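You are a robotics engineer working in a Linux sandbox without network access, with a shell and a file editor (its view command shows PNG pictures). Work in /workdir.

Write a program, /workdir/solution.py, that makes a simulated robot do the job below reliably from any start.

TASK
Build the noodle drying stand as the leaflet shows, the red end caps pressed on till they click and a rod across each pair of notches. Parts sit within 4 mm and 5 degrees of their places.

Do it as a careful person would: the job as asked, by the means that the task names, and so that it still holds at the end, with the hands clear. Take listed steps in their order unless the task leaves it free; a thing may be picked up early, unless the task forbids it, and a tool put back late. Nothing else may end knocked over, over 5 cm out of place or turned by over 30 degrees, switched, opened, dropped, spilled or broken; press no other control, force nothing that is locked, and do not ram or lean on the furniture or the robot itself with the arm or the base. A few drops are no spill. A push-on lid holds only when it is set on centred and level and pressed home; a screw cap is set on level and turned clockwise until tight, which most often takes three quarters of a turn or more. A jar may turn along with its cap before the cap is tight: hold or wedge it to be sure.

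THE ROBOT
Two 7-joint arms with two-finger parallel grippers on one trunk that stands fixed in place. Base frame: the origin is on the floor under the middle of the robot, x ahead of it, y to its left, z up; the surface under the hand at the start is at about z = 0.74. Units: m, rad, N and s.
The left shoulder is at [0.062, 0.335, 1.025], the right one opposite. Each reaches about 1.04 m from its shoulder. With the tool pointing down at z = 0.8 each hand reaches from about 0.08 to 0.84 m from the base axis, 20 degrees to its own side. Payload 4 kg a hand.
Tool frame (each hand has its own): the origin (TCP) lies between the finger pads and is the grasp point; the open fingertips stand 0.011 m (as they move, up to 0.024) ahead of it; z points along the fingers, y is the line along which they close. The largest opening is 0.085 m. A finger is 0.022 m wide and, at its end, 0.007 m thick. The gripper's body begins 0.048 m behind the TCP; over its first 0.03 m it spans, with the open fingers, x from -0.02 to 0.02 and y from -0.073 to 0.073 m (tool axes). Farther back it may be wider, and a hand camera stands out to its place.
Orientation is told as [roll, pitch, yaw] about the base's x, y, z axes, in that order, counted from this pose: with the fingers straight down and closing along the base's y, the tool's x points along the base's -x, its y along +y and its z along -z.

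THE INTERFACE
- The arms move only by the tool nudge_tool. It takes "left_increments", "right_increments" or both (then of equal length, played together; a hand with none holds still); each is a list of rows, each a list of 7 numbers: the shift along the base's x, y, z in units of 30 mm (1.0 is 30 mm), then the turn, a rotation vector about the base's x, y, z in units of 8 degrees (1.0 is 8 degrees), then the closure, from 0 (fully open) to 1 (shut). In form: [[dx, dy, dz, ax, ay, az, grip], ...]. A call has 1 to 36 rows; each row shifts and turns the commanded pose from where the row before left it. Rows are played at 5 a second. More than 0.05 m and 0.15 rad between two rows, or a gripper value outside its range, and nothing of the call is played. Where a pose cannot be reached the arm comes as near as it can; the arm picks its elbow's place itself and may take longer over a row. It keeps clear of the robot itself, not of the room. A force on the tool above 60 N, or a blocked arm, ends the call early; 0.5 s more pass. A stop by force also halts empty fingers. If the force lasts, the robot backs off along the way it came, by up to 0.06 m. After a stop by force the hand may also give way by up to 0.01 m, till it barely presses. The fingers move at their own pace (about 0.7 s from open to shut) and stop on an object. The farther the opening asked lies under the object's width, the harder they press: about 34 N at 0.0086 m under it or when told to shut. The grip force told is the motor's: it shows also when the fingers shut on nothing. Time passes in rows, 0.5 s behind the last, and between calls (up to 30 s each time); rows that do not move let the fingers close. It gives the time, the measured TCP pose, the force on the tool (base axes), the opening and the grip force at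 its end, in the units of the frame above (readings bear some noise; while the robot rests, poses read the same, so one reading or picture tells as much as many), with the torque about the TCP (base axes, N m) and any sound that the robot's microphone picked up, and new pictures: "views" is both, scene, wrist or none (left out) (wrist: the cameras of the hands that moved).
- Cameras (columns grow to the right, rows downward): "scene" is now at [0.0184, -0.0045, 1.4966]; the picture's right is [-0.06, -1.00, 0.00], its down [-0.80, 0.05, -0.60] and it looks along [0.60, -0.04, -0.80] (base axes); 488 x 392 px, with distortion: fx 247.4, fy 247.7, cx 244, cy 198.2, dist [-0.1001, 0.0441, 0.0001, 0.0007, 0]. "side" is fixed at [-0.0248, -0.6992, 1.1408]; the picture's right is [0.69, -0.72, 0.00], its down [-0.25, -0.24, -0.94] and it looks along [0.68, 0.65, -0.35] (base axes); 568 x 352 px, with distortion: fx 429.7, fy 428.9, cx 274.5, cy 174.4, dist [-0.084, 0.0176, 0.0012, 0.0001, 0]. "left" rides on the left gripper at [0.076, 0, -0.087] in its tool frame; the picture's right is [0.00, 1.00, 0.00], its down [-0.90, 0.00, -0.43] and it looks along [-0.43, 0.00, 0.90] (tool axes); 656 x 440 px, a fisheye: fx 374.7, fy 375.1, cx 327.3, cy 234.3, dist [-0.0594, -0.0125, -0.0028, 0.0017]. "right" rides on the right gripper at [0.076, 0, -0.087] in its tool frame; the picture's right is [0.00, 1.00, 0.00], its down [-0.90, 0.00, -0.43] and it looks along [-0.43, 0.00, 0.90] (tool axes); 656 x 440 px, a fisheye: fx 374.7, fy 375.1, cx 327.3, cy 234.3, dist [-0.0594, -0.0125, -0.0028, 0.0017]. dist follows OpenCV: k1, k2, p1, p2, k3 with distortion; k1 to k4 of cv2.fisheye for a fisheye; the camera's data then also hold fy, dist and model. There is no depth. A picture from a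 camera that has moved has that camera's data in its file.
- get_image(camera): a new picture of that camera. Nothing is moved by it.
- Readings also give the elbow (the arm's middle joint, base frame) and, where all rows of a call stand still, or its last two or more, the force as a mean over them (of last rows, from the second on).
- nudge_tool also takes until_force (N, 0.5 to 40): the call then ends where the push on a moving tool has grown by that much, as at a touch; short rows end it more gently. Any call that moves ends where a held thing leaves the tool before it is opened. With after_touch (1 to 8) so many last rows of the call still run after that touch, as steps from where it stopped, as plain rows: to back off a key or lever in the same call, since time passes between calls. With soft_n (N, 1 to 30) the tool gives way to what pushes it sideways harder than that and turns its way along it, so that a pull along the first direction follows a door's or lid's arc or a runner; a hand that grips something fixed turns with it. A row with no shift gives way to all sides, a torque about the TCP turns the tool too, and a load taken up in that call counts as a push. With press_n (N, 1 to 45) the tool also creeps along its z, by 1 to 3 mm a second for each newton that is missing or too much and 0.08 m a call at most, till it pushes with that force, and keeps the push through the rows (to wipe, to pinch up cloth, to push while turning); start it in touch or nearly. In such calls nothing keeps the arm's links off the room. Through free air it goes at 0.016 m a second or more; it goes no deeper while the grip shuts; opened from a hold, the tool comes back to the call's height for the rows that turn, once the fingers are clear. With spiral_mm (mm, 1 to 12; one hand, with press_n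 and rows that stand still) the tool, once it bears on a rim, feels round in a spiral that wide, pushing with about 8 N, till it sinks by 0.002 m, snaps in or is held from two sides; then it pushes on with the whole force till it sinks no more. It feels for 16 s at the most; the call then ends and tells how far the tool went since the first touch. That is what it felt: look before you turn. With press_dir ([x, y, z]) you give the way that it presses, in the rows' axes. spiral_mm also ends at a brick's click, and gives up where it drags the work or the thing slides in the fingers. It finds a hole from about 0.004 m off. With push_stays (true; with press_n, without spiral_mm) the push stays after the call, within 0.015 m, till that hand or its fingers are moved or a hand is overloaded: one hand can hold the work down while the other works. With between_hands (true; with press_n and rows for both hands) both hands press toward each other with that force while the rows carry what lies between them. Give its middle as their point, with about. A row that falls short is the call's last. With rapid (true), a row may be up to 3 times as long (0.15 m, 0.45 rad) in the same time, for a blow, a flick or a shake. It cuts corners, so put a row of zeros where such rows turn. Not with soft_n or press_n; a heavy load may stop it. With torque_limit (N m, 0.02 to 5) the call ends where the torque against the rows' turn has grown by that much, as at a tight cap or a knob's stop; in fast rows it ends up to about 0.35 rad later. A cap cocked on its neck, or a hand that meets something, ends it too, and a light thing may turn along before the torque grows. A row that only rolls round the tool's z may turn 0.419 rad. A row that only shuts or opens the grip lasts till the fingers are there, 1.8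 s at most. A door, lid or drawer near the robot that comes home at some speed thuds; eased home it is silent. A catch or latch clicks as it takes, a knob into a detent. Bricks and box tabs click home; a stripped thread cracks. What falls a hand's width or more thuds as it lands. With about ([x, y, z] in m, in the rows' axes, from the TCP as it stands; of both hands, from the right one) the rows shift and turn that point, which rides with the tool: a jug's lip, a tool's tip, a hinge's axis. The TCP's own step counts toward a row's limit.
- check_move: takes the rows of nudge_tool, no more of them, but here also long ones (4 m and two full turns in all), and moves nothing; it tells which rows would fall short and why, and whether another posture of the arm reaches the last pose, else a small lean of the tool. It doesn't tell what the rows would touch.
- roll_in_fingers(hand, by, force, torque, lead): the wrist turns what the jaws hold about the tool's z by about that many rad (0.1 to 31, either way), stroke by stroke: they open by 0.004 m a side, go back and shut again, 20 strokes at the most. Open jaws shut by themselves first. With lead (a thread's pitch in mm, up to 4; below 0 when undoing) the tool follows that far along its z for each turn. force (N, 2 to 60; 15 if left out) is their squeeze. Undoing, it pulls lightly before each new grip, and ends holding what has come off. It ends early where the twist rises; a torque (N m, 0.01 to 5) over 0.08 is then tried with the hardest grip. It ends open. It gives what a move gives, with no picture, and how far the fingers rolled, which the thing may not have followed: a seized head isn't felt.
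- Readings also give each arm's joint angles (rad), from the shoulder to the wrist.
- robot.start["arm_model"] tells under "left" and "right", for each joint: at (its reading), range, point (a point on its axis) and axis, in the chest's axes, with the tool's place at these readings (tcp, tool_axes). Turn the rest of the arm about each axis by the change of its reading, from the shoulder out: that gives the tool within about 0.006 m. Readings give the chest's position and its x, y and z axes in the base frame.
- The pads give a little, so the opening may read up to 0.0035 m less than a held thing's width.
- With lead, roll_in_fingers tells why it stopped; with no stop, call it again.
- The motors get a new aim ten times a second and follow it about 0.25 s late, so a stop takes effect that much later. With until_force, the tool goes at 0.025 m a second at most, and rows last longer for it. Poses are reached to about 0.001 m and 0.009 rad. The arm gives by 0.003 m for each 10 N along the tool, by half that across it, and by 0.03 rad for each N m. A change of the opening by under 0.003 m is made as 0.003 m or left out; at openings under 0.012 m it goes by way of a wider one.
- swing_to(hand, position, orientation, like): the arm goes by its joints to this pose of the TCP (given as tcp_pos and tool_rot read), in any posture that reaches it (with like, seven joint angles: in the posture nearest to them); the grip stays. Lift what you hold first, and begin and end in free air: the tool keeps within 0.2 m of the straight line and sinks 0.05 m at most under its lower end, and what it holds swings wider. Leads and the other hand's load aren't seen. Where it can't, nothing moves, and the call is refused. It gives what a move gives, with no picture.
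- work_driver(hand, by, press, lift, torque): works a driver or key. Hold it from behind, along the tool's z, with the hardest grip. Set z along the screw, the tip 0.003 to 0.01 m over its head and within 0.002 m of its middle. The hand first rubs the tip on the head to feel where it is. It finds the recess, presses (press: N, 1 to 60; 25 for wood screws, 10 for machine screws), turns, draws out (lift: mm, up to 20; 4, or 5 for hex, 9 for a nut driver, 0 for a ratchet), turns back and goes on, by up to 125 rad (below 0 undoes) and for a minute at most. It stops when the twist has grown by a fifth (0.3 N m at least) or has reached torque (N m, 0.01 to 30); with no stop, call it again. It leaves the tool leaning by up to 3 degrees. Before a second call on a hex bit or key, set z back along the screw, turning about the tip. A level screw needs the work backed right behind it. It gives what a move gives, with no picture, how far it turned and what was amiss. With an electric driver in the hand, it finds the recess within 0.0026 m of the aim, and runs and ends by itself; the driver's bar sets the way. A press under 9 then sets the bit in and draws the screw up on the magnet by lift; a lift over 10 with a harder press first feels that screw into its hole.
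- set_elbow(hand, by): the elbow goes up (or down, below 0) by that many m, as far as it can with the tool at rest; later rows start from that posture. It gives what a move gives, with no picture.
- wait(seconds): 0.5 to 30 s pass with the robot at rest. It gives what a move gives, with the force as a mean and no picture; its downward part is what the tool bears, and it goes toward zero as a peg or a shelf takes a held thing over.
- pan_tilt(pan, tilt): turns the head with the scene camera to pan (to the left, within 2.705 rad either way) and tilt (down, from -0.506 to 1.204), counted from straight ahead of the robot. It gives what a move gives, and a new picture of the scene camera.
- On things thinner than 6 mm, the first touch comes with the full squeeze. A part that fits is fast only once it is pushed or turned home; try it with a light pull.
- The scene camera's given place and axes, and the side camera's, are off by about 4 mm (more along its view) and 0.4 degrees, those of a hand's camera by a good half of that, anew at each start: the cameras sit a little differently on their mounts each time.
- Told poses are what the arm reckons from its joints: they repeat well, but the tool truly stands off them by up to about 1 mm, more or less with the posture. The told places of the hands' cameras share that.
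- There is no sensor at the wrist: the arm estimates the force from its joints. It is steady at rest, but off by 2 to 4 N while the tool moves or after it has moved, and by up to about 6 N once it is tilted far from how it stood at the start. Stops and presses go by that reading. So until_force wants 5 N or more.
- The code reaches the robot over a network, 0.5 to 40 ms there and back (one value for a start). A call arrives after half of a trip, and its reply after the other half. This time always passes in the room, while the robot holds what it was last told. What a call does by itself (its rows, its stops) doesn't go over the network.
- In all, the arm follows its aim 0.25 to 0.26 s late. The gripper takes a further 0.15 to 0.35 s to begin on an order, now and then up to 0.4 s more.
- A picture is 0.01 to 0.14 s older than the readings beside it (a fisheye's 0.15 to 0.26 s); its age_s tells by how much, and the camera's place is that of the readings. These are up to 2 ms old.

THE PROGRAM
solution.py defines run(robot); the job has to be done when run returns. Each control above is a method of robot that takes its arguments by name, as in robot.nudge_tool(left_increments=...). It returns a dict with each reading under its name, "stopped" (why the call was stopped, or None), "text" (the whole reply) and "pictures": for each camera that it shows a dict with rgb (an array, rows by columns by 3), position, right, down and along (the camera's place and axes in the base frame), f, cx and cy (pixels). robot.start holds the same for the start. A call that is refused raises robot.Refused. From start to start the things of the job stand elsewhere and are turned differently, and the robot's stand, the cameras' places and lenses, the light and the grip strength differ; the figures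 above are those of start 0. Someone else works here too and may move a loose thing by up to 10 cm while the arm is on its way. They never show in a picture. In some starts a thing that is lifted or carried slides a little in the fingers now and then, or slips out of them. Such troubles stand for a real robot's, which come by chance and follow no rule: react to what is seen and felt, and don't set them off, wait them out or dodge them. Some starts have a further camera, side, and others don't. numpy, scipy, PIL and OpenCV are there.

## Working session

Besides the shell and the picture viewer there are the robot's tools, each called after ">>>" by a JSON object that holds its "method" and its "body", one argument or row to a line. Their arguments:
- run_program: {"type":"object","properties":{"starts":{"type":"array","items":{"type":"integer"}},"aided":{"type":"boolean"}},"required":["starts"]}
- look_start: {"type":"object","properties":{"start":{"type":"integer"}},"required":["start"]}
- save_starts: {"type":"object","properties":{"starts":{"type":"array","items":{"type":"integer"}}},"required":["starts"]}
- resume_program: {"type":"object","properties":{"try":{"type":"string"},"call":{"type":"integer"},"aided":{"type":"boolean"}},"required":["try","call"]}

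Start 0 reads:
time_s: 0.0
left_tcp_pos: [0.4508, 0.0904, 1.0589]
left_tool_rot: [0.0, 0.0, 0.0]
left_force: [0.0, 0.0, 0.0]
left_ft_torque: [0.0, 0.0, 0.0]
left_grip_width: 0.0851
left_gripper_force: 0.1
left_joint angles: [0.311, 0.386, -0.361, 1.361, 0.134, 1.417, 2.475]
left_elbow: [0.2108, 0.2882, 1.415]
right_tcp_pos: [0.4509, -0.3036, 1.0398]
right_tool_rot: [0.0, 0.0, 0.0]
right_force: [0.0, 0.0, 0.0]
right_ft_torque: [0.0, 0.0, 0.0]
right_grip_width: 0.0851
right_gripper_force: 0.1
right_joint angles: [-0.815, 0.661, -1.541, 1.607, 0.661, 1.524, 2.388]
right_elbow: [0.226, -0.5231, 1.3609]
chest position: [0.0002, 0.0, 1.0249]
chest axes: [[1.0, 0.0004, 0.0], [-0.0004, 1.0, 0.0], [0.0, 0.0, 1.0]]
head pan, tilt: [-0.061, 0.93]
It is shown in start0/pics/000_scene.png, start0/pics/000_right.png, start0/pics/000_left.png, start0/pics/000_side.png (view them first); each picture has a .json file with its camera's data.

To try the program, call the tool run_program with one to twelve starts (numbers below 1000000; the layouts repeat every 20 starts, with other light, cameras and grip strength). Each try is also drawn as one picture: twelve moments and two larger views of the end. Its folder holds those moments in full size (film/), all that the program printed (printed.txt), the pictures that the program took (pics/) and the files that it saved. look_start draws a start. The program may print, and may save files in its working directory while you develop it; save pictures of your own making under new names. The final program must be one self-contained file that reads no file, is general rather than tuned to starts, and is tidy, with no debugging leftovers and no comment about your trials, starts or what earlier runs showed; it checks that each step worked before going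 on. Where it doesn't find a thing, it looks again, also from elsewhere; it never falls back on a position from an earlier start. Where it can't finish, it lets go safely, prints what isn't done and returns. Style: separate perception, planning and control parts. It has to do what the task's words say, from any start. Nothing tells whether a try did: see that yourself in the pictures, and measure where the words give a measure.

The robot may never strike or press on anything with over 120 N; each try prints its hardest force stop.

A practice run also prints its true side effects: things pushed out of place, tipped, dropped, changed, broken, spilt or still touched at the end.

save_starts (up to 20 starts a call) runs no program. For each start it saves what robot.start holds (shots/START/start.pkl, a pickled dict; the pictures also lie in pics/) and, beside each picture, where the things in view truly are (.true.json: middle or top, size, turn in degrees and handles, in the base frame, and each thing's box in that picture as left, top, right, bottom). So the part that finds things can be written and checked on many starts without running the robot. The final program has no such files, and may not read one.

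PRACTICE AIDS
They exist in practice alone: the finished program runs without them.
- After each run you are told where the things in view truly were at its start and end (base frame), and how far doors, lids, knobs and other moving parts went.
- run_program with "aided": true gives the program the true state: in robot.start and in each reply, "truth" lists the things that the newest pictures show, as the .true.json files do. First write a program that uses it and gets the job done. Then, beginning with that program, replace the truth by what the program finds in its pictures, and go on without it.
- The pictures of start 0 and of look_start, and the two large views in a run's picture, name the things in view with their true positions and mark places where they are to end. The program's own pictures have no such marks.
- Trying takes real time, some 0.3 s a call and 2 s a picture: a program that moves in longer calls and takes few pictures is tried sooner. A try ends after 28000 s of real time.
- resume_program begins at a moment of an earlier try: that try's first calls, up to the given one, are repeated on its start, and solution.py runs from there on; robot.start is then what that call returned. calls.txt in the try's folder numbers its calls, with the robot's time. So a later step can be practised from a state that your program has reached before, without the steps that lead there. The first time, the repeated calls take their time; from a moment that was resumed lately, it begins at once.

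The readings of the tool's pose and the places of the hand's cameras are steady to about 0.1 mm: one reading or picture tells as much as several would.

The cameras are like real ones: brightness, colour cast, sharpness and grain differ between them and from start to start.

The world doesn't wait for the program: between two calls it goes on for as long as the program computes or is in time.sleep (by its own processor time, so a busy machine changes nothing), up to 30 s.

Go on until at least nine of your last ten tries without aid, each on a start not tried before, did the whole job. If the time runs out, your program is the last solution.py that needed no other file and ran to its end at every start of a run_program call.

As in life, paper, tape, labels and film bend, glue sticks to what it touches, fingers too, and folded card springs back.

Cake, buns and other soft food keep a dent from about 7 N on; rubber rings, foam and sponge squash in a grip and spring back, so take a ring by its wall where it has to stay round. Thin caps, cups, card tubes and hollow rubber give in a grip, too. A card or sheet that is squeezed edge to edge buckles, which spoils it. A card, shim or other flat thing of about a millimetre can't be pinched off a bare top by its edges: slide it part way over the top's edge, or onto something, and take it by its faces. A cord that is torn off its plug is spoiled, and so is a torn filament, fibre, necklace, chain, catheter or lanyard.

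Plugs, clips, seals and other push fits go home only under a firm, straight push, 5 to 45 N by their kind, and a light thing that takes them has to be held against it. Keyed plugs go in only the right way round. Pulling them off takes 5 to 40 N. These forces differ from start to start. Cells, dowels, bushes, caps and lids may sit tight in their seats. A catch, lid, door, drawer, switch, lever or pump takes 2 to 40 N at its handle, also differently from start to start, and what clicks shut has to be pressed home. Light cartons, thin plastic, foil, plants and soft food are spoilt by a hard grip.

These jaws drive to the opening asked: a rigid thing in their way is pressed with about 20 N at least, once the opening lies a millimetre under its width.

```bash
cd /workdir; ls -laR . | head -60; cat start0/pics/*.json; nproc; free -g; python3 -V
```

```text
.:
total 16
drwxr-xr-x  4 agent agent 4096 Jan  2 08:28 .
drwxr-xr-x 22 root  root  4096 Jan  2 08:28 ..
drwxr-xr-x  2 agent agent 4096 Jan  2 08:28 pics
drwxr-xr-x  3 agent agent 4096 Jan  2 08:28 start0

./pics:
total 8
drwxr-xr-x 2 agent agent 4096 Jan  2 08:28 .
drwxr-xr-x 4 agent agent 4096 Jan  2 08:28 ..

./start0:
total 12
drwxr-xr-x 3 agent agent 4096 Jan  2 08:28 .
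drwxr-xr-x 4 agent agent 4096 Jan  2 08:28 ..
drwxr-xr-x 2 agent agent 4096 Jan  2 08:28 pics

./start0/pics:
total 1416
drwxr-xr-x 2 agent agent   4096 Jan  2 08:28 .
drwxr-xr-x 3 agent agent   4096 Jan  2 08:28 ..
-rw-r--r-- 1 agent agent    270 Jan  1  1970 000_left.json
-rw-r--r-- 1 agent agent 395205 Jan  1  1970 000_left.png
-rw-r--r-- 1 agent agent    274 Jan  1  1970 000_right.json
-rw-r--r-- 1 agent agent 439435 Jan  1  1970 000_right.png
-rw-r--r-- 1 agent agent    278 Jan  1  1970 000_scene.json
-rw-r--r-- 1 agent agent 255720 Jan  1  1970 000_scene.png
-rw-r--r-- 1 agent agent    276 Jan  1  1970 000_side.json
-rw-r--r-- 1 agent agent 324760 Jan  1  1970 000_side.png
{"position": [0.3749, 0.0899, 1.146], "right": [-0.0016, 1.0, 0.0006], "down": [0.903, 0.0012, 0.4296], "along": [0.4296, 0.0013, -0.903], "f": 374.7, "cx": 327.3, "cy": 234.3, "fy": 375.1, "dist": [-0.0594, -0.0125, -0.0028, 0.0017], "model": "fisheye", "age_s": 0.168}{"position": [0.3748, -0.3028, 1.1269], "right": [-0.0008, 1.0, 0.0018], "down": [0.9032, -0.0001, 0.4293], "along": [0.4293, 0.002, -0.9032], "f": 374.7, "cx": 327.3, "cy": 234.3, "fy": 375.1, "dist": [-0.0594, -0.0125, -0.0028, 0.0017], "model": "fisheye", "age_s": 0.233}{"position": [0.0184, -0.0045, 1.4966], "right": [-0.0599, -0.9982, 0.0], "down": [-0.8007, 0.0481, -0.5971], "along": [0.5961, -0.0358, -0.8021], "f": 247.4, "cx": 244.0, "cy": 198.2, "fy": 247.7, "dist": [-0.1001, 0.0441, 0.0001, 0.0007, 0], "model": "radial", "age_s": 0.028}{"position": [-0.0248, -0.6992, 1.1408], "right": [0.6907, -0.7232, 0.0], "down": [-0.254, -0.2426, -0.9363], "along": [0.6771, 0.6466, -0.3513], "f": 429.7, "cx": 274.5, "cy": 174.4, "fy": 428.9, "dist": [-0.084, 0.0176, 0.0012, 0.0001, 0], "model": "radial", "age_s": 0.094}2
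               total        used        free      shared  buff/cache   available
Mem:               3           0           3           0           0           3
Swap:              0           0           0
Python 3.13.15
```

View /workdir/start0/pics/000_scene.png

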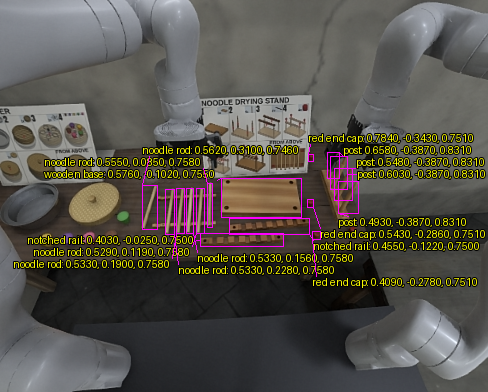

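View /workdir/start0/pics/000_right.png

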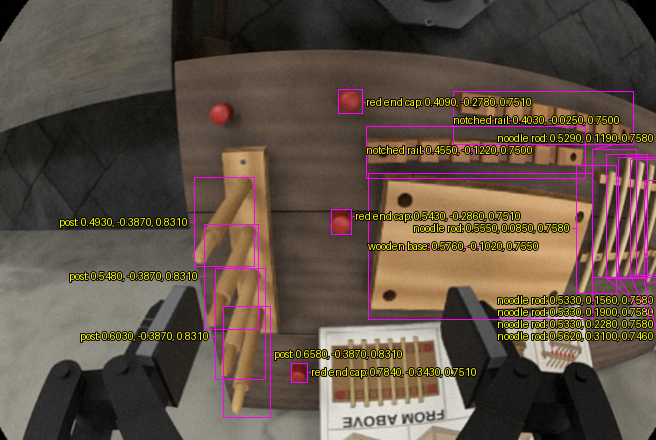

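View /workdir/start0/pics/000_left.png

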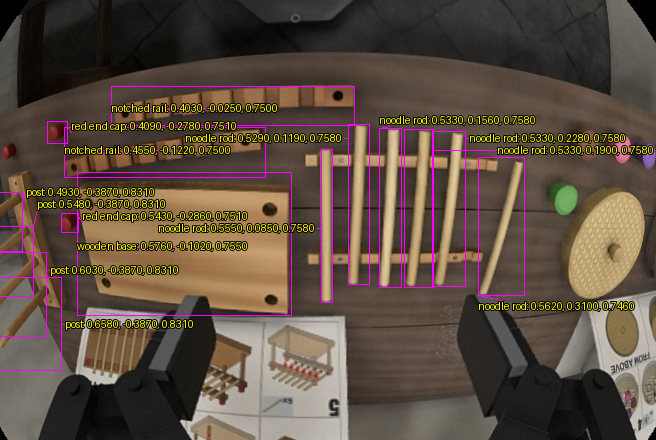

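View /workdir/start0/pics/000_side.png

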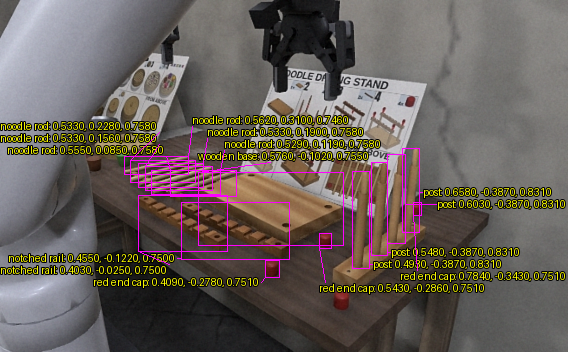

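>>> {"method": "save_starts", "body": {
  "starts": [0,1,2,3,4,5,6,7,8,9,10,11,12,13,14,15,16,17,18,19]
}}

```text
shots/0: start.pkl, pics/000_scene.true.json, pics/000_right.true.json, pics/000_left.true.json, pics/000_side.true.json
shots/1: start.pkl, pics/000_scene.true.json, pics/000_right.true.json, pics/000_left.true.json, pics/000_side.true.json
shots/2: start.pkl, pics/000_scene.true.json, pics/000_right.true.json, pics/000_left.true.json, pics/000_side.true.json
shots/3: start.pkl, pics/000_scene.true.json, pics/000_right.true.json, pics/000_left.true.json, pics/000_side.true.json
shots/4: start.pkl, pics/000_scene.true.json, pics/000_right.true.json, pics/000_left.true.json, pics/000_side.true.json
shots/5: start.pkl, pics/000_scene.true.json, pics/000_right.true.json, pics/000_left.true.json, pics/000_side.true.json
shots/6: start.pkl, pics/000_scene.true.json, pics/000_right.true.json, pics/000_left.true.json, pics/000_side.true.json
shots/7: start.pkl, pics/000_scene.true.json, pics/000_right.true.json, pics/000_left.true.json, pics/000_side.true.json
shots/8: start.pkl, pics/000_scene.true.json, pics/000_right.true.json, pics/000_left.true.json, pics/000_side.true.json
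shots/9: start.pkl, pics/000_scene.true.json, pics/000_right.true.json, pics/000_left.true.json, pics/000_side.true.json
shots/10: start.pkl, pics/000_scene.true.json, pics/000_right.true.json, pics/000_left.true.json, pics/000_side.true.json
shots/11: start.pkl, pics/000_scene.true.json, pics/000_right.true.json, pics/000_left.true.json, pics/000_side.true.json
shots/12: start.pkl, pics/000_scene.true.json, pics/000_right.true.json, pics/000_left.true.json, pics/000_side.true.json
shots/13: start.pkl, pics/000_scene.true.json, pics/000_right.true.json, pics/000_left.true.json, pics/000_side.true.json
shots/14: start.pkl, pics/000_scene.true.json, pics/000_right.true.json, pics/000_left.true.json, pics/000_side.true.json
shots/15: start.pkl, pics/000_scene.true.json, pics/000_right.true.json, pics/000_left.true.json, pics/000_side.true.json
shots/16: start.pkl, pics/000_scene.true.json, pics/000_right.true.json, pics/000_left.true.json, pics/000_side.true.json
shots/17: start.pkl, pics/000_scene.true.json, pics/000_right.true.json, pics/000_left.true.json, pics/000_side.true.json
shots/18: start.pkl, pics/000_scene.true.json, pics/000_right.true.json, pics/000_left.true.json, pics/000_side.true.json
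shots/19: start.pkl, pics/000_scene.true.json, pics/000_right.true.json, pics/000_left.true.json, pics/000_side.true.json
```

```bash
cd /workdir; ls -R shots/0 | head -30; cat shots/0/pics/000_scene.true.json; echo; python3 -c "
import pickle
d=pickle.load(open('shots/0/start.pkl','rb'))
for k,v in d.items():
    if k=='pictures':
        for c,p in v.items(): print(c,{a:(b.shape if hasattr(b,'shape') and a=='rgb' else b) for a,b in p.items()})
    else: print(k,':',v)
"
```

```text
shots/0:
pics
start.pkl

shots/0/pics:
000_left.json
000_left.png
000_left.true.json
000_right.json
000_right.png
000_right.true.json
000_scene.json
000_scene.png
000_scene.true.json
000_side.json
000_side.png
000_side.true.json
{"time_s": 0.0, "things": [{"name": "wooden base", "centre": [0.576, -0.102, 0.755], "size": [0.284, 0.16, 0.03], "yaw": -93.0, "tilt": 0, "foot_top_z": [0.74, 0.77], "box": [221, 178, 301, 217]}, {"name": "post", "centre": [0.658, -0.387, 0.831], "size": [0.016, 0.016, 0.183], "yaw": -90.0, "tilt": 0, "foot_top_z": [0.74, 0.923], "box": [327, 152, 339, 178]}, {"name": "post", "centre": [0.603, -0.387, 0.831], "size": [0.016, 0.016, 0.183], "yaw": -90.0, "tilt": 0, "foot_top_z": [0.74, 0.923], "box": [330, 156, 347, 189]}, {"name": "post", "centre": [0.548, -0.387, 0.831], "size": [0.016, 0.016, 0.183], "yaw": -90.0, "tilt": 0, "foot_top_z": [0.74, 0.923], "box": [334, 168, 352, 200]}, {"name": "post", "centre": [0.493, -0.387, 0.831], "size": [0.016, 0.016, 0.183], "yaw": -90.0, "tilt": 0, "foot_top_z": [0.74, 0.923], "box": [338, 181, 358, 213]}, {"name": "notched rail", "centre": [0.455, -0.122, 0.75], "size": [0.276, 0.022, 0.02], "yaw": -87.0, "tilt": 0, "foot_top_z": [0.74, 0.76], "box": [229, 218, 309, 234]}, {"name": "notched rail", "centre": [0.403, -0.025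, 0.75], "size": [0.276, 0.022, 0.02], "yaw": -90.0, "tilt": 0, "foot_top_z": [0.74, 0.76], "box": [200, 233, 283, 246]}, {"name": "noodle rod", "centre": [0.555, 0.085, 0.758], "size": [0.012, 0.012, 0.19], "yaw": -90.0, "tilt": 90, "foot_top_z": [0.749, 0.766], "box": [207, 183, 212, 227]}, {"name": "noodle rod", "centre": [0.529, 0.119, 0.758], "size": [0.012, 0.012, 0.19], "yaw": -91.0, "tilt": 90, "foot_top_z": [0.751, 0.765], "box": [196, 188, 204, 233]}, {"name": "noodle rod", "centre": [0.533, 0.156, 0.758], "size": [0.012, 0.012, 0.19], "yaw": -90.0, "tilt": 90, "foot_top_z": [0.751, 0.765], "box": [186, 188, 193, 233]}, {"name": "noodle rod", "centre": [0.533, 0.19, 0.758], "size": [0.012, 0.012, 0.19], "yaw": -90.0, "tilt": 90, "foot_top_z": [0.751, 0.765], "box": [176, 188, 184, 233]}, {"name": "noodle rod", "centre": [0.533, 0.228, 0.758], "size": [0.012, 0.012, 0.19], "yaw": -90.0, "tilt": 90, "foot_top_z": [0.751, 0.765], "box": [165, 189, 174, 234]}, {"name": "noodle rod", "centre": [0.562, 0.31, 0.746], "size": [0.012, 0.012, 0.19], "yaw": -95.0, "tilt": 90, "foot_top_z": [0.739, 0.753], "box": [142, 185, 157, 229]}, {"name": "red end cap", "centre": [0.784, -0.343, 0.751], "size": [0.022, 0.022, 0.022], "yaw": -34.0, "tilt": 0, "foot_top_z": [0.74, 0.762], "box": [308, 154, 313, 161]}, {"name": "red end cap", "centre": [0.543, -0.286, 0.751], "size": [0.022, 0.022, 0.022], "yaw": 85.0, "tilt": 0, "foot_top_z": [0.74, 0.762], "box": [307, 199, 313, 207]}, {"name": "red end cap", "centre": [0.409, -0.278, 0.751], "size": [0.022, 0.022, 0.022], "yaw": -101.0, "tilt": 0, "foot_top_z": [0.74, 0.762], "box": [312, 231, 320, 239]}]}
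stopped : None
text : time_s: 0.0
left_tcp_pos: [0.4508, 0.0904, 1.0589]
left_tool_rot: [0.0, 0.0, 0.0]
left_force: [0.0, 0.0, 0.0]
left_ft_torque: [0.0, 0.0, 0.0]
left_grip_width: 0.0851
left_gripper_force: 0.1
left_joint angles: [0.311, 0.386, -0.361, 1.361, 0.134, 1.417, 2.475]
left_elbow: [0.2108, 0.2882, 1.415]
right_tcp_pos: [0.4509, -0.3036, 1.0398]
right_tool_rot: [0.0, 0.0, 0.0]
right_force: [0.0, 0.0, 0.0]
right_ft_torque: [0.0, 0.0, 0.0]
right_grip_width: 0.0851
right_gripper_force: 0.1
right_joint angles: [-0.815, 0.661, -1.541, 1.607, 0.661, 1.524, 2.388]
right_elbow: [0.226, -0.5231, 1.3609]
chest position: [0.0002, 0.0, 1.0249]
chest axes: [[1.0, 0.0004, 0.0], [-0.0004, 1.0, 0.0], [0.0, 0.0, 1.0]]
head pan, tilt: [-0.061, 0.93]
time_s : 0.0
left_tcp_pos : [0.4508, 0.0904, 1.0589]
left_tool_rot : [0.0, 0.0, 0.0]
left_force : [0.0, 0.0, 0.0]
left_ft_torque : [0.0, 0.0, 0.0]
left_grip_width : 0.0851
left_gripper_force : 0.1
left_joint angles : [0.311, 0.386, -0.361, 1.361, 0.134, 1.417, 2.475]
left_elbow : [0.2108, 0.2882, 1.415]
right_tcp_pos : [0.4509, -0.3036, 1.0398]
right_tool_rot : [0.0, 0.0, 0.0]
right_force : [0.0, 0.0, 0.0]
right_ft_torque : [0.0, 0.0, 0.0]
right_grip_width : 0.0851
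right_gripper_force : 0.1
right_joint angles : [-0.815, 0.661, -1.541, 1.607, 0.661, 1.524, 2.388]
right_elbow : [0.226, -0.5231, 1.3609]
chest position : [0.0002, 0.0, 1.0249]
chest axes : [[1.0, 0.0004, 0.0], [-0.0004, 1.0, 0.0], [0.0, 0.0, 1.0]]
head pan, tilt : [-0.061, 0.93]
scene {'position': array([ 0.0184, -0.0045,  1.4966]), 'right': array([-0.0599, -0.9982,  0.    ]), 'down': array([-0.8007,  0.0481, -0.5971]), 'along': array([ 0.5961, -0.0358, -0.8021]), 'f': 247.4, 'cx': 244.0, 'cy': 198.2, 'fy': 247.7, 'dist': array([-1.001e-01,  4.410e-02,  1.000e-04,  7.000e-04,  0.000e+00]), 'model': 'radial', 'age_s': 0.028, 'rgb': (392, 488, 3)}
right {'position': array([ 0.3748, -0.3028,  1.1269]), 'right': array([-8.0e-04,  1.0e+00,  1.8e-03]), 'down': array([ 9.032e-01, -1.000e-04,  4.293e-01]), 'along': array([ 0.4293,  0.002 , -0.9032]), 'f': 374.7, 'cx': 327.3, 'cy': 234.3, 'fy': 375.1, 'dist': array([-0.0594, -0.0125, -0.0028,  0.0017]), 'model': 'fisheye', 'age_s': 0.233, 'rgb': (440, 656, 3)}
left {'position': array([0.3749, 0.0899, 1.146 ]), 'right': array([-1.6e-03,  1.0e+00,  6.0e-04]), 'down': array([0.903 , 0.0012, 0.4296]), 'along': array([ 0.4296,  0.0013, -0.903 ]), 'f': 374.7, 'cx': 327.3, 'cy': 234.3, 'fy': 375.1, 'dist': array([-0.0594, -0.0125, -0.0028,  0.0017]), 'model': 'fisheye', 'age_s': 0.168, 'rgb': (440, 656, 3)}
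side {'position': array([-0.0248, -0.6992,  1.1408]), 'right': array([ 0.6907, -0.7232,  0.    ]), 'down': array([-0.254 , -0.2426, -0.9363]), 'along': array([ 0.6771,  0.6466, -0.3513]), 'f': 429.7, 'cx': 274.5, 'cy': 174.4, 'fy': 428.9, 'dist': array([-0.084 ,  0.0176,  0.0012,  0.0001,  0.    ]), 'model': 'radial', 'age_s': 0.094, 'rgb': (352, 568, 3)}
arm_model : {'left': {'at': [0.31015, 0.38589, -0.36059, 1.36136, 0.13509, 1.41791, 2.47435], 'range': [[-3.05433, 3.05433], [-2.19911, 2.19911], [-3.05433, 3.05433], [0.03491, 2.53073], [-3.05433, 3.05433], [-2.04204, 2.04204], [-3.05433, 3.05433]], 'point': [[0.06, 0.33, -0.1284], [0.0616, 0.3351, 0.0], [0.139, 0.317, 0.1949], [0.2106, 0.2878, 0.3907], [0.3687, 0.1553, 0.3598], [0.4508, 0.0904, 0.3437], [0.4508, 0.0903, 0.1763]], 'axis': [[0.0, 0.0, -1.0], [0.3053, 0.9523, 0.0], [0.3585, -0.1149, 0.9264], [0.5969, 0.7912, -0.1328], [0.7766, -0.6114, -0.1519], [0.6186, 0.7857, 0.0002], [0.0004, -0.0001, -1.0]], 'slides': [False, False, False, False, False, False, False], 'tcp': [0.4509, 0.0902, 0.0342], 'tool_axes': [[-1.0, -0.0003, -0.0004], [-0.0002, 1.0, -0.0001], [0.0004, -0.0001, -1.0]]}, 'right': {'at': [-0.81594, 0.66235, -1.54043, 1.60745, 0.66218, 1.52297, 2.38744], 'range': [[-3.05433, 3.05433], [-2.19911, 2.19911], [-3.05433, 3.05433], [0.03491, 2.53073], [-3.05433, 3.05433], [-2.04204, 2.04204], [-3.05433, 3.05433]], 'point': [[0.06, -0.33, -0.1284], [0.0561, -0.3337, 0.0], [0.1401, -0.4323, 0.1659], [0.2254, -0.5227, 0.3357], [0.374, -0.3765, 0.3297], [0.451, -0.304, 0.3247], [0.4509, -0.3037, 0.1573]], 'axis': [[0.0, 0.0, 1.0], [0.7283, 0.6852, 0.0], [-0.4214, 0.4479, -0.7886], [-0.518, 0.5949, 0.6146], [-0.7285, -0.6834, 0.0475], [-0.6841, 0.7294, 0.0007], [0.0003, -0.0006, 1.0]], 'slides': [False, False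, False, False, False, False, False], 'tcp': [0.4508, -0.3036, 0.0152], 'tool_axes': [[-1.0, 0.0008, 0.0003], [0.0008, 1.0, 0.0007], [-0.0003, 0.0006, -1.0]]}}
```

```bash
cd /workdir; mkdir -p tmp; cat > tools_util.py <<'E'
import pickle, json, glob, numpy as np, cv2
def load(s): return pickle.load(open(f'/workdir/shots/{s}/start.pkl','rb'))
def truth(s):
    T={}
    for f in glob.glob(f'/workdir/shots/{s}/pics/*.true.json'):
        for t in json.load(open(f))['things']:
            T[(t['name'],tuple(t['centre']))]=t
    return [T[k] for k in sorted(T)]
E
python3 -c "
from tools_util import *
for s in range(20):
    d=load(s)
    print('=====',s,[k for k in d if k in('scene','side','left','right')],d['left_tcp_pos'],d['right_tcp_pos'],d['head pan, tilt'],d['chest position'], d['chest axes'][0], d['scene']['position'])
    for t in truth(s): print('  ',t['name'],t['centre'],t['size'],t['yaw'],t['tilt'],t['foot_top_z'], {k:v for k,v in t.items() if k not in ('name','centre','size','yaw','tilt','foot_top_z','box')} or '')
" > tmp/all.txt; head -190 tmp/all.txt
```

```text
Traceback (most recent call last):
  File "<string>", line 5, in <module>
    print('=====',s,[k for k in d if k in('scene','side','left','right')],d['left_tcp_pos'],d['right_tcp_pos'],d['head pan, tilt'],d['chest position'], d['chest axes'][0], d['scene']['position'])
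                                                                                                                                                                            ~^^^^^^^^^
KeyError: 'scene'
```

```bash
cd /workdir; python3 -c "
from tools_util import *
for k in range(4):
    ims=[cv2.resize(load(s)['scene']['rgb'],None,fx=1,fy=1) for s in range(k*5,k*5+5)]
    print([i.shape for i in ims])
ims=[load(s)['scene']['rgb'][60:320] for s in range(20)]
g=np.vstack([np.hstack(ims[r*4:r*4+4]) for r in range(5)])
cv2.imwrite('tmp/scenes.png',g[...,::-1])
"
```

```text
Traceback (most recent call last):
  File "<string>", line 4, in <module>
    ims=[cv2.resize(load(s)['scene']['rgb'],None,fx=1,fy=1) for s in range(k*5,k*5+5)]
                    ~~~~~~~^^^^^^^^^
KeyError: 'scene'
```

View /workdir/tmp/scenes.png

```text
The path /workdir/tmp/scenes.png does not exist. Please provide a valid path.
```

```bash
cd /workdir; python3 -c "
from tools_util import *
for s in range(20):
    d=load(s); P=d['pictures']
    print('=====',s,list(P),d['left_tcp_pos'],d['right_tcp_pos'],d['head pan, tilt'],d['chest position'], d['chest axes'][0], P['scene']['position'])
    for t in truth(s): print('  ',t['name'],t['centre'],t['size'],t['yaw'],t['tilt'],t['foot_top_z'], {k:v for k,v in t.items() if k not in ('name','centre','size','yaw','tilt','foot_top_z','box')} or '')
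" > tmp/all.txt; head -130 tmp/all.txt; grep ===== tmp/all.txt
```

```text
===== 0 ['scene', 'right', 'left', 'side'] [0.4508, 0.0904, 1.0589] [0.4509, -0.3036, 1.0398] [-0.061, 0.93] [0.0002, 0.0, 1.0249] [1.0, 0.0004, 0.0] [ 0.0184 -0.0045  1.4966]
   noodle rod [0.529, 0.119, 0.758] [0.012, 0.012, 0.19] -91.0 90 [0.751, 0.765] 
   noodle rod [0.533, 0.156, 0.758] [0.012, 0.012, 0.19] -90.0 90 [0.751, 0.765] 
   noodle rod [0.533, 0.19, 0.758] [0.012, 0.012, 0.19] -90.0 90 [0.751, 0.765] 
   noodle rod [0.533, 0.228, 0.758] [0.012, 0.012, 0.19] -90.0 90 [0.751, 0.765] 
   noodle rod [0.555, 0.085, 0.758] [0.012, 0.012, 0.19] -90.0 90 [0.749, 0.766] 
   noodle rod [0.562, 0.31, 0.746] [0.012, 0.012, 0.19] -95.0 90 [0.739, 0.753] 
   notched rail [0.403, -0.025, 0.75] [0.276, 0.022, 0.02] -90.0 0 [0.74, 0.76] 
   notched rail [0.455, -0.122, 0.75] [0.276, 0.022, 0.02] -87.0 0 [0.74, 0.76] 
   post [0.493, -0.387, 0.831] [0.016, 0.016, 0.183] -90.0 0 [0.74, 0.923] 
   post [0.548, -0.387, 0.831] [0.016, 0.016, 0.183] -90.0 0 [0.74, 0.923] 
   post [0.603, -0.387, 0.831] [0.016, 0.016, 0.183] -90.0 0 [0.74, 0.923] 
   post [0.658, -0.387, 0.831] [0.016, 0.016, 0.183] -90.0 0 [0.74, 0.923] 
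   red end cap [0.409, -0.278, 0.751] [0.022, 0.022, 0.022] -101.0 0 [0.74, 0.762] 
   red end cap [0.543, -0.286, 0.751] [0.022, 0.022, 0.022] 85.0 0 [0.74, 0.762] 
   red end cap [0.784, -0.343, 0.751] [0.022, 0.022, 0.022] -34.0 0 [0.74, 0.762] 
   wooden base [0.576, -0.102, 0.755] [0.284, 0.16, 0.03] -93.0 0 [0.74, 0.77] 
===== 1 ['scene', 'right', 'left', 'side'] [0.4197, 0.1888, 1.0724] [0.4736, -0.2668, 1.0614] [-0.103, 0.916] [0.0, -0.0, 1.0247] [1.0, 0.0004, 0.0] [ 0.019  -0.0077  1.4976]
   noodle rod [0.515, 0.277, 0.758] [0.012, 0.012, 0.19] -89.0 90 [0.751, 0.765] 
   noodle rod [0.526, 0.132, 0.758] [0.012, 0.012, 0.19] -90.0 90 [0.751, 0.765] 
   noodle rod [0.533, 0.17, 0.758] [0.012, 0.012, 0.19] -90.0 90 [0.751, 0.765] 
   noodle rod [0.533, 0.206, 0.758] [0.012, 0.012, 0.19] -90.0 90 [0.751, 0.765] 
   noodle rod [0.533, 0.24, 0.758] [0.012, 0.012, 0.19] -90.0 90 [0.751, 0.765] 
   noodle rod [0.593, 0.34, 0.746] [0.012, 0.012, 0.19] -93.0 90 [0.739, 0.753] 
   notched rail [0.39, -0.083, 0.75] [0.276, 0.022, 0.02] -90.0 0 [0.74, 0.76] 
   notched rail [0.457, -0.049, 0.75] [0.276, 0.022, 0.02] -89.0 0 [0.74, 0.76] 
   post [0.493, -0.337, 0.831] [0.016, 0.016, 0.183] -90.0 0 [0.74, 0.923] 
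   post [0.548, -0.337, 0.831] [0.016, 0.016, 0.183] -90.0 0 [0.74, 0.923] 
   post [0.603, -0.337, 0.831] [0.016, 0.016, 0.183] -90.0 0 [0.74, 0.923] 
   post [0.658, -0.337, 0.831] [0.016, 0.016, 0.183] -90.0 0 [0.74, 0.923] 
   red end cap [0.55, -0.22, 0.751] [0.022, 0.022, 0.022] -88.0 0 [0.74, 0.762] 
   red end cap [0.616, -0.221, 0.751] [0.022, 0.022, 0.022] -91.0 0 [0.74, 0.762] 
   red end cap [0.744, -0.334, 0.751] [0.022, 0.022, 0.022] -53.0 0 [0.74, 0.762] 
   wooden base [0.582, -0.039, 0.755] [0.284, 0.16, 0.03] -94.0 0 [0.74, 0.77] 
===== 2 ['scene', 'right', 'left', 'side'] [0.4754, 0.2631, 1.0796] [0.5041, -0.2035, 1.0151] [0.052, 0.878] [0.0001, -0.0002, 1.0247] [1.0, 0.0004, 0.0] [0.0214 0.0041 1.5006]
   noodle rod [0.56, 0.402, 0.746] [0.012, 0.012, 0.19] -91.0 90 [0.739, 0.753] 
   noodle rod [0.583, 0.184, 0.758] [0.012, 0.012, 0.19] -90.0 90 [0.751, 0.765] 
   noodle rod [0.583, 0.22, 0.758] [0.012, 0.012, 0.19] -90.0 90 [0.751, 0.765] 
   noodle rod [0.583, 0.256, 0.758] [0.012, 0.012, 0.19] -90.0 90 [0.751, 0.765] 
   noodle rod [0.583, 0.29, 0.758] [0.012, 0.012, 0.19] -90.0 90 [0.751, 0.765] 
   noodle rod [0.583, 0.328, 0.758] [0.012, 0.012, 0.19] -90.0 90 [0.751, 0.765] 
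   notched rail [0.452, -0.008, 0.75] [0.276, 0.022, 0.02] -87.0 0 [0.74, 0.76] 
   notched rail [0.508, 0.011, 0.75] [0.276, 0.022, 0.02] -86.0 0 [0.74, 0.76] 
   post [0.543, -0.287, 0.831] [0.016, 0.016, 0.183] -90.0 0 [0.74, 0.923] 
   post [0.598, -0.287, 0.831] [0.016, 0.016, 0.183] -90.0 0 [0.74, 0.923] 
   post [0.653, -0.287, 0.831] [0.016, 0.016, 0.183] -90.0 0 [0.74, 0.923] 
   post [0.708, -0.287, 0.831] [0.016, 0.016, 0.183] -90.0 0 [0.74, 0.923] 
   red end cap [0.55, -0.187, 0.751] [0.022, 0.022, 0.022] -89.0 0 [0.74, 0.762] 
   red end cap [0.599, -0.178, 0.751] [0.022, 0.022, 0.022] 57.0 0 [0.74, 0.762] 
   red end cap [0.651, -0.224, 0.751] [0.022, 0.022, 0.022] -32.0 0 [0.74, 0.762] 
   wooden base [0.628, 0.004, 0.755] [0.284, 0.16, 0.03] -91.0 0 [0.74, 0.77] 
===== 3 ['scene', 'right', 'left', 'side'] [0.5389, 0.0721, 1.0613] [0.4708, -0.272, 1.0759] [-0.159, 1.004] [0.0, 0.0001, 1.0248] [1.0, 0.0004, 0.0] [ 0.0133 -0.011   1.4913]
   noodle rod [0.375, 0.296, 0.746] [0.012, 0.012, 0.19] -107.0 90 [0.739, 0.753] 
   noodle rod [0.427, 0.192, 0.758] [0.012, 0.012, 0.19] -91.0 90 [0.751, 0.765] 
   noodle rod [0.433, 0.084, 0.758] [0.012, 0.012, 0.19] -90.0 90 [0.751, 0.765] 
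   noodle rod [0.433, 0.12, 0.758] [0.012, 0.012, 0.19] -90.0 90 [0.751, 0.765] 
   noodle rod [0.433, 0.156, 0.758] [0.012, 0.012, 0.19] -90.0 90 [0.751, 0.765] 
   noodle rod [0.433, 0.228, 0.758] [0.012, 0.012, 0.19] -90.0 90 [0.751, 0.765] 
   notched rail [0.295, -0.124, 0.75] [0.276, 0.022, 0.02] -87.0 0 [0.74, 0.76] 
   notched rail [0.361, -0.097, 0.75] [0.276, 0.022, 0.02] -90.0 0 [0.74, 0.76] 
   post [0.393, -0.387, 0.831] [0.016, 0.016, 0.183] -90.0 0 [0.74, 0.923] 
   post [0.448, -0.387, 0.831] [0.016, 0.016, 0.183] -90.0 0 [0.74, 0.923] 
   post [0.503, -0.387, 0.831] [0.016, 0.016, 0.183] -90.0 0 [0.74, 0.923] 
   post [0.558, -0.387, 0.831] [0.016, 0.016, 0.183] -90.0 0 [0.74, 0.923] 
   red end cap [0.34, -0.317, 0.751] [0.022, 0.022, 0.022] 172.0 0 [0.74, 0.762] 
   red end cap [0.462, -0.304, 0.751] [0.022, 0.022, 0.022] -82.0 0 [0.74, 0.762] 
   red end cap [0.538, -0.342, 0.751] [0.022, 0.022, 0.022] 18.0 0 [0.74, 0.762] 
   wooden base [0.482, -0.115, 0.755] [0.284, 0.16, 0.03] -86.0 0 [0.74, 0.77] 
===== 4 ['scene', 'right', 'left', 'side'] [0.4903, 0.2351, 0.991] [0.4681, -0.275, 1.0743] [0.047, 1.004] [-0.0001, -0.0, 1.0248] [1.0, 0.0004, 0.0] [0.0141 0.0033 1.4914]
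   noodle rod [0.471, 0.169, 0.758] [0.012, 0.012, 0.19] -91.0 90 [0.751, 0.765] 
   noodle rod [0.483, 0.134, 0.758] [0.012, 0.012, 0.19] -90.0 90 [0.751, 0.765] 
   noodle rod [0.483, 0.206, 0.758] [0.012, 0.012, 0.19] -90.0 90 [0.751, 0.765] 
   noodle rod [0.483, 0.24, 0.758] [0.012, 0.012, 0.19] -90.0 90 [0.751, 0.765] 
   noodle rod [0.483, 0.278, 0.758] [0.012, 0.012, 0.19] -90.0 90 [0.751, 0.765] 
   noodle rod [0.506, 0.352, 0.746] [0.012, 0.012, 0.19] -101.0 90 [0.739, 0.753] 
   notched rail [0.332, -0.008, 0.75] [0.276, 0.022, 0.02] -90.0 0 [0.74, 0.76] 
   notched rail [0.409, -0.051, 0.75] [0.276, 0.022, 0.02] -93.0 0 [0.74, 0.76] 
   post [0.443, -0.337, 0.831] [0.016, 0.016, 0.183] -90.0 0 [0.74, 0.923] 
   post [0.498, -0.337, 0.831] [0.016, 0.016, 0.183] -90.0 0 [0.74, 0.923] 
   post [0.553, -0.337, 0.831] [0.016, 0.016, 0.183] -90.0 0 [0.74, 0.923] 
   post [0.608, -0.337, 0.831] [0.016, 0.016, 0.183] -90.0 0 [0.74, 0.923] 
   red end cap [0.478, -0.266, 0.751] [0.022, 0.022, 0.022] 166.0 0 [0.74, 0.762] 
   red end cap [0.568, -0.268, 0.751] [0.022, 0.022, 0.022] -69.0 0 [0.74, 0.762] 
   red end cap [0.613, -0.263, 0.751] [0.022, 0.022, 0.022] 108.0 0 [0.74, 0.762] 
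   wooden base [0.537, -0.036, 0.755] [0.284, 0.16, 0.03] -93.0 0 [0.74, 0.77] 
===== 5 ['scene', 'right', 'left', 'side'] [0.4969, 0.2198, 0.9909] [0.5313, -0.1163, 0.9944] [-0.01, 1.068] [0.0001, 0.0, 1.0248] [1.0, 0.0004, 0.0] [ 9.8000e-03 -7.0000e-04  1.4869e+00]
   noodle rod [0.366, 0.327, 0.758] [0.012, 0.012, 0.19] -89.0 90 [0.751, 0.765] 
   noodle rod [0.375, 0.22, 0.758] [0.012, 0.012, 0.19] -90.0 90 [0.751, 0.765] 
   noodle rod [0.383, 0.184, 0.758] [0.012, 0.012, 0.19] -90.0 90 [0.751, 0.765] 
   noodle rod [0.383, 0.256, 0.758] [0.012, 0.012, 0.19] -90.0 90 [0.751, 0.765] 
   noodle rod [0.383, 0.29, 0.758] [0.012, 0.012, 0.19] -90.0 90 [0.751, 0.765] 
   noodle rod [0.392, 0.397, 0.746] [0.012, 0.012, 0.19] -98.0 90 [0.739, 0.753] 
   notched rail [0.247, 0.038, 0.75] [0.276, 0.022, 0.02] 91.0 0 [0.74, 0.76] 
   notched rail [0.301, -0.012, 0.75] [0.276, 0.022, 0.02] -88.0 0 [0.74, 0.76] 
   post [0.343, -0.287, 0.831] [0.016, 0.016, 0.183] -90.0 0 [0.74, 0.923] 
   post [0.398, -0.287, 0.831] [0.016, 0.016, 0.183] -90.0 0 [0.74, 0.923] 
   post [0.453, -0.287, 0.831] [0.016, 0.016, 0.183] -90.0 0 [0.74, 0.923] 
   post [0.508, -0.287, 0.831] [0.016, 0.016, 0.183] -90.0 0 [0.74, 0.923] 
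   red end cap [0.271, -0.216, 0.751] [0.022, 0.022, 0.022] -81.0 0 [0.74, 0.762] 
   red end cap [0.358, -0.191, 0.751] [0.022, 0.022, 0.022] -137.0 0 [0.74, 0.762] 
   red end cap [0.632, -0.24, 0.751] [0.022, 0.022, 0.022] -24.0 0 [0.74, 0.762] 
   wooden base [0.434, 0.011, 0.755] [0.284, 0.16, 0.03] -88.0 0 [0.74, 0.77] 
===== 6 ['scene', 'right', 'left', 'side'] [0.3756, 0.0256, 1.0569] [0.4674, -0.4181, 1.0539] [-0.197, 1.037] [0.0002, 0.0001, 1.0249] [1.0, 0.0, 0.0] [ 0.0107 -0.0133  1.489 ]
   noodle rod [0.374, 0.175, 0.758] [0.012, 0.012, 0.19] -90.0 90 [0.751, 0.765] 
   noodle rod [0.383, 0.034, 0.758] [0.012, 0.012, 0.19] -90.0 90 [0.751, 0.765] 
   noodle rod [0.383, 0.14, 0.758] [0.012, 0.012, 0.19] -90.0 90 [0.751, 0.765] 
   noodle rod [0.387, 0.261, 0.746] [0.012, 0.012, 0.19] -85.0 90 [0.739, 0.753] 
   noodle rod [0.39, 0.07, 0.758] [0.012, 0.012, 0.19] -90.0 90 [0.751, 0.765] 
   noodle rod [0.404, 0.106, 0.758] [0.012, 0.012, 0.19] -89.0 90 [0.751, 0.765] 
   notched rail [0.246, -0.19, 0.75] [0.276, 0.022, 0.02] -88.0 0 [0.74, 0.76] 
   notched rail [0.314, -0.157, 0.75] [0.276, 0.022, 0.02] -88.0 0 [0.74, 0.76] 
   post [0.343, -0.437, 0.831] [0.016, 0.016, 0.183] -90.0 0 [0.74, 0.923] 
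   post [0.398, -0.437, 0.831] [0.016, 0.016, 0.183] -90.0 0 [0.74, 0.923] 
   post [0.453, -0.437, 0.831] [0.016, 0.016, 0.183] -90.0 0 [0.74, 0.923] 
   post [0.508, -0.437, 0.831] [0.016, 0.016, 0.183] -90.0 0 [0.74, 0.923] 
   red end cap [0.34, -0.352, 0.751] [0.022, 0.022, 0.022] -101.0 0 [0.74, 0.762] 
   red end cap [0.394, -0.325, 0.751] [0.022, 0.022, 0.022] -113.0 0 [0.74, 0.762] 
   red end cap [0.429, -0.37, 0.751] [0.022, 0.022, 0.022] -22.0 0 [0.74, 0.762] 
   wooden base [0.433, -0.133, 0.755] [0.284, 0.16, 0.03] -92.0 0 [0.74, 0.77] 
===== 7 ['scene', 'right', 'left', 'side'] [0.5295, 0.1229, 1.0259] [0.5101, -0.349, 1.0231] [-0.082, 1.026] [0.0001, 0.0001, 1.0248] [1.0, 0.0004, 0.0] [ 0.0124 -0.0056  1.4897]
   noodle rod [0.417, 0.227, 0.758] [0.012, 0.012, 0.19] -90.0 90 [0.751, 0.765] 
   noodle rod [0.426, 0.154, 0.758] [0.012, 0.012, 0.19] -90.0 90 [0.751, 0.765] 
   noodle rod [0.431, 0.304, 0.746] [0.012, 0.012, 0.19] -86.0 90 [0.739, 0.753] 
   noodle rod [0.433, 0.084, 0.758] [0.012, 0.012, 0.19] -90.0 90 [0.751, 0.765] 
   noodle rod [0.433, 0.12, 0.758] [0.012, 0.012, 0.19] -90.0 90 [0.751, 0.765] 
   noodle rod [0.433, 0.19, 0.758] [0.012, 0.012, 0.19] -90.0 90 [0.751, 0.765] 
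   notched rail [0.301, -0.111, 0.75] [0.276, 0.022, 0.02] -86.0 0 [0.74, 0.76] 
   notched rail [0.355, -0.084, 0.75] [0.276, 0.022, 0.02] -92.0 0 [0.74, 0.76] 
   post [0.393, -0.387, 0.831] [0.016, 0.016, 0.183] -90.0 0 [0.74, 0.923] 
   post [0.448, -0.387, 0.831] [0.016, 0.016, 0.183] -90.0 0 [0.74, 0.923] 
===== 0 ['scene', 'right', 'left', 'side'] [0.4508, 0.0904, 1.0589] [0.4509, -0.3036, 1.0398] [-0.061, 0.93] [0.0002, 0.0, 1.0249] [1.0, 0.0004, 0.0] [ 0.0184 -0.0045  1.4966]
===== 1 ['scene', 'right', 'left', 'side'] [0.4197, 0.1888, 1.0724] [0.4736, -0.2668, 1.0614] [-0.103, 0.916] [0.0, -0.0, 1.0247] [1.0, 0.0004, 0.0] [ 0.019  -0.0077  1.4976]
===== 2 ['scene', 'right', 'left', 'side'] [0.4754, 0.2631, 1.0796] [0.5041, -0.2035, 1.0151] [0.052, 0.878] [0.0001, -0.0002, 1.0247] [1.0, 0.0004, 0.0] [0.0214 0.0041 1.5006]
===== 3 ['scene', 'right', 'left', 'side'] [0.5389, 0.0721, 1.0613] [0.4708, -0.272, 1.0759] [-0.159, 1.004] [0.0, 0.0001, 1.0248] [1.0, 0.0004, 0.0] [ 0.0133 -0.011   1.4913]
===== 4 ['scene', 'right', 'left', 'side'] [0.4903, 0.2351, 0.991] [0.4681, -0.275, 1.0743] [0.047, 1.004] [-0.0001, -0.0, 1.0248] [1.0, 0.0004, 0.0] [0.0141 0.0033 1.4914]
===== 5 ['scene', 'right', 'left', 'side'] [0.4969, 0.2198, 0.9909] [0.5313, -0.1163, 0.9944] [-0.01, 1.068] [0.0001, 0.0, 1.0248] [1.0, 0.0004, 0.0] [ 9.8000e-03 -7.0000e-04  1.4869e+00]
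===== 6 ['scene', 'right', 'left', 'side'] [0.3756, 0.0256, 1.0569] [0.4674, -0.4181, 1.0539] [-0.197, 1.037] [0.0002, 0.0001, 1.0249] [1.0, 0.0, 0.0] [ 0.0107 -0.0133  1.489 ]
===== 7 ['scene', 'right', 'left', 'side'] [0.5295, 0.1229, 1.0259] [0.5101, -0.349, 1.0231] [-0.082, 1.026] [0.0001, 0.0001, 1.0248] [1.0, 0.0004, 0.0] [ 0.0124 -0.0056  1.4897]
===== 8 ['scene', 'right', 'left', 'side'] [0.455, 0.0647, 1.0951] [0.4398, -0.3184, 1.0474] [-0.164, 0.956] [-0.0, -0.0001, 1.0249] [1.0, 0.0004, 0.0] [ 0.0161 -0.0119  1.4947]
===== 9 ['scene', 'right', 'left', 'side'] [0.5097, 0.188, 0.9879] [0.4984, -0.2167, 1.0444] [-0.08, 0.963] [-0.0001, -0.0, 1.0248] [1.0, 0.0004, 0.0] [ 0.0163 -0.0059  1.4941]
===== 10 ['scene', 'right', 'left', 'side'] [0.4493, 0.0984, 1.091] [0.465, -0.2816, 1.0934] [-0.065, 1.03] [-0.0001, 0.0, 1.0247] [1.0, 0.0004, 0.0] [ 0.0123 -0.0044  1.4895]
===== 11 ['scene', 'right', 'left', 'side'] [0.451, 0.3031, 1.0607] [0.4434, -0.1211, 1.0515] [-0.003, 0.853] [-0.0001, 0.0002, 1.0249] [1.0, 0.0004, 0.0] [ 2.2800e-02 -3.0000e-04  1.5025e+00]
===== 12 ['scene', 'right', 'left', 'side'] [0.5314, 0.1141, 0.9995] [0.5196, -0.3507, 1.0176] [-0.096, 0.995] [0.0, -0.0001, 1.0247] [1.0, 0.0004, 0.0] [ 0.0143 -0.0067  1.4919]
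===== 13 ['scene', 'right', 'left', 'side'] [0.4679, 0.2766, 1.0951] [0.4952, -0.2243, 1.0244] [-0.052, 0.761] [-0.0, -0.0, 1.0248] [1.0, 0.0004, 0.0] [ 0.0272 -0.0044  1.51  ]
===== 14 ['scene', 'right', 'left', 'side'] [0.5307, 0.3347, 0.9889] [0.5009, -0.2119, 1.031] [0.066, 1.045] [0.0001, 0.0, 1.0249] [1.0, 0.0004, 0.0] [0.0113 0.0044 1.4884]
===== 15 ['scene', 'right', 'left', 'side'] [0.5429, 0.031, 1.0713] [0.4564, -0.4299, 1.0315] [-0.321, 1.031] [-0.0, 0.0, 1.0247] [1.0, 0.0004, 0.0] [ 0.0088 -0.0216  1.4894]
===== 16 ['scene', 'right', 'left', 'side'] [0.4829, 0.248, 1.0562] [0.4546, -0.0682, 1.0707] [0.051, 0.965] [-0.0001, 0.0001, 1.0249] [1.0, 0.0, 0.0] [0.0164 0.0037 1.494 ]
===== 17 ['scene', 'right', 'left', 'side'] [0.4519, 0.0854, 1.0274] [0.4834, -0.3995, 1.0404] [-0.286, 0.976] [-0.0, -0.0001, 1.0247] [1.0, 0.0, 0.0] [ 0.013  -0.0204  1.4933]
===== 18 ['scene', 'right', 'left', 'side'] [0.3762, 0.0144, 1.0441] [0.5462, -0.4336, 1.0278] [-0.246, 1.025] [-0.0001, 0.0001, 1.0248] [1.0, 0.0004, 0.0] [ 0.0107 -0.0168  1.4899]
===== 19 ['scene', 'right', 'left', 'side'] [0.4507, 0.0911, 1.0298] [0.4149, -0.1979, 1.0869] [-0.124, 0.915] [0.0, -0.0001, 1.0247] [1.0, 0.0004, 0.0] [ 0.0189 -0.0093  1.4978]
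```

```bash
cd /workdir; python3 -c "
from tools_util import *
print([[ (c,p['rgb'].shape[:2],p['f']) for c,p in load(s)['pictures'].items()] for s in range(4)])
ims=[cv2.resize(load(s)['pictures']['scene']['rgb'],(488,392))[60:320] for s in range(20)]
g=np.vstack([np.hstack(ims[r*4:r*4+4]) for r in range(5)])
cv2.imwrite('tmp/scenes.png',g[...,::-1])
"
```

```text
[[('scene', (392, 488), 247.4), ('right', (440, 656), 374.7), ('left', (440, 656), 374.7), ('side', (352, 568), 429.7)], [('scene', (392, 488), 229.6), ('right', (440, 656), 374.7), ('left', (440, 656), 374.7), ('side', (352, 568), 448.5)], [('scene', (392, 488), 234.2), ('right', (440, 656), 374.7), ('left', (440, 656), 374.7), ('side', (352, 568), 408.1)], [('scene', (392, 488), 200.6), ('right', (440, 656), 374.7), ('left', (440, 656), 374.7), ('side', (352, 568), 444.0)]]
```

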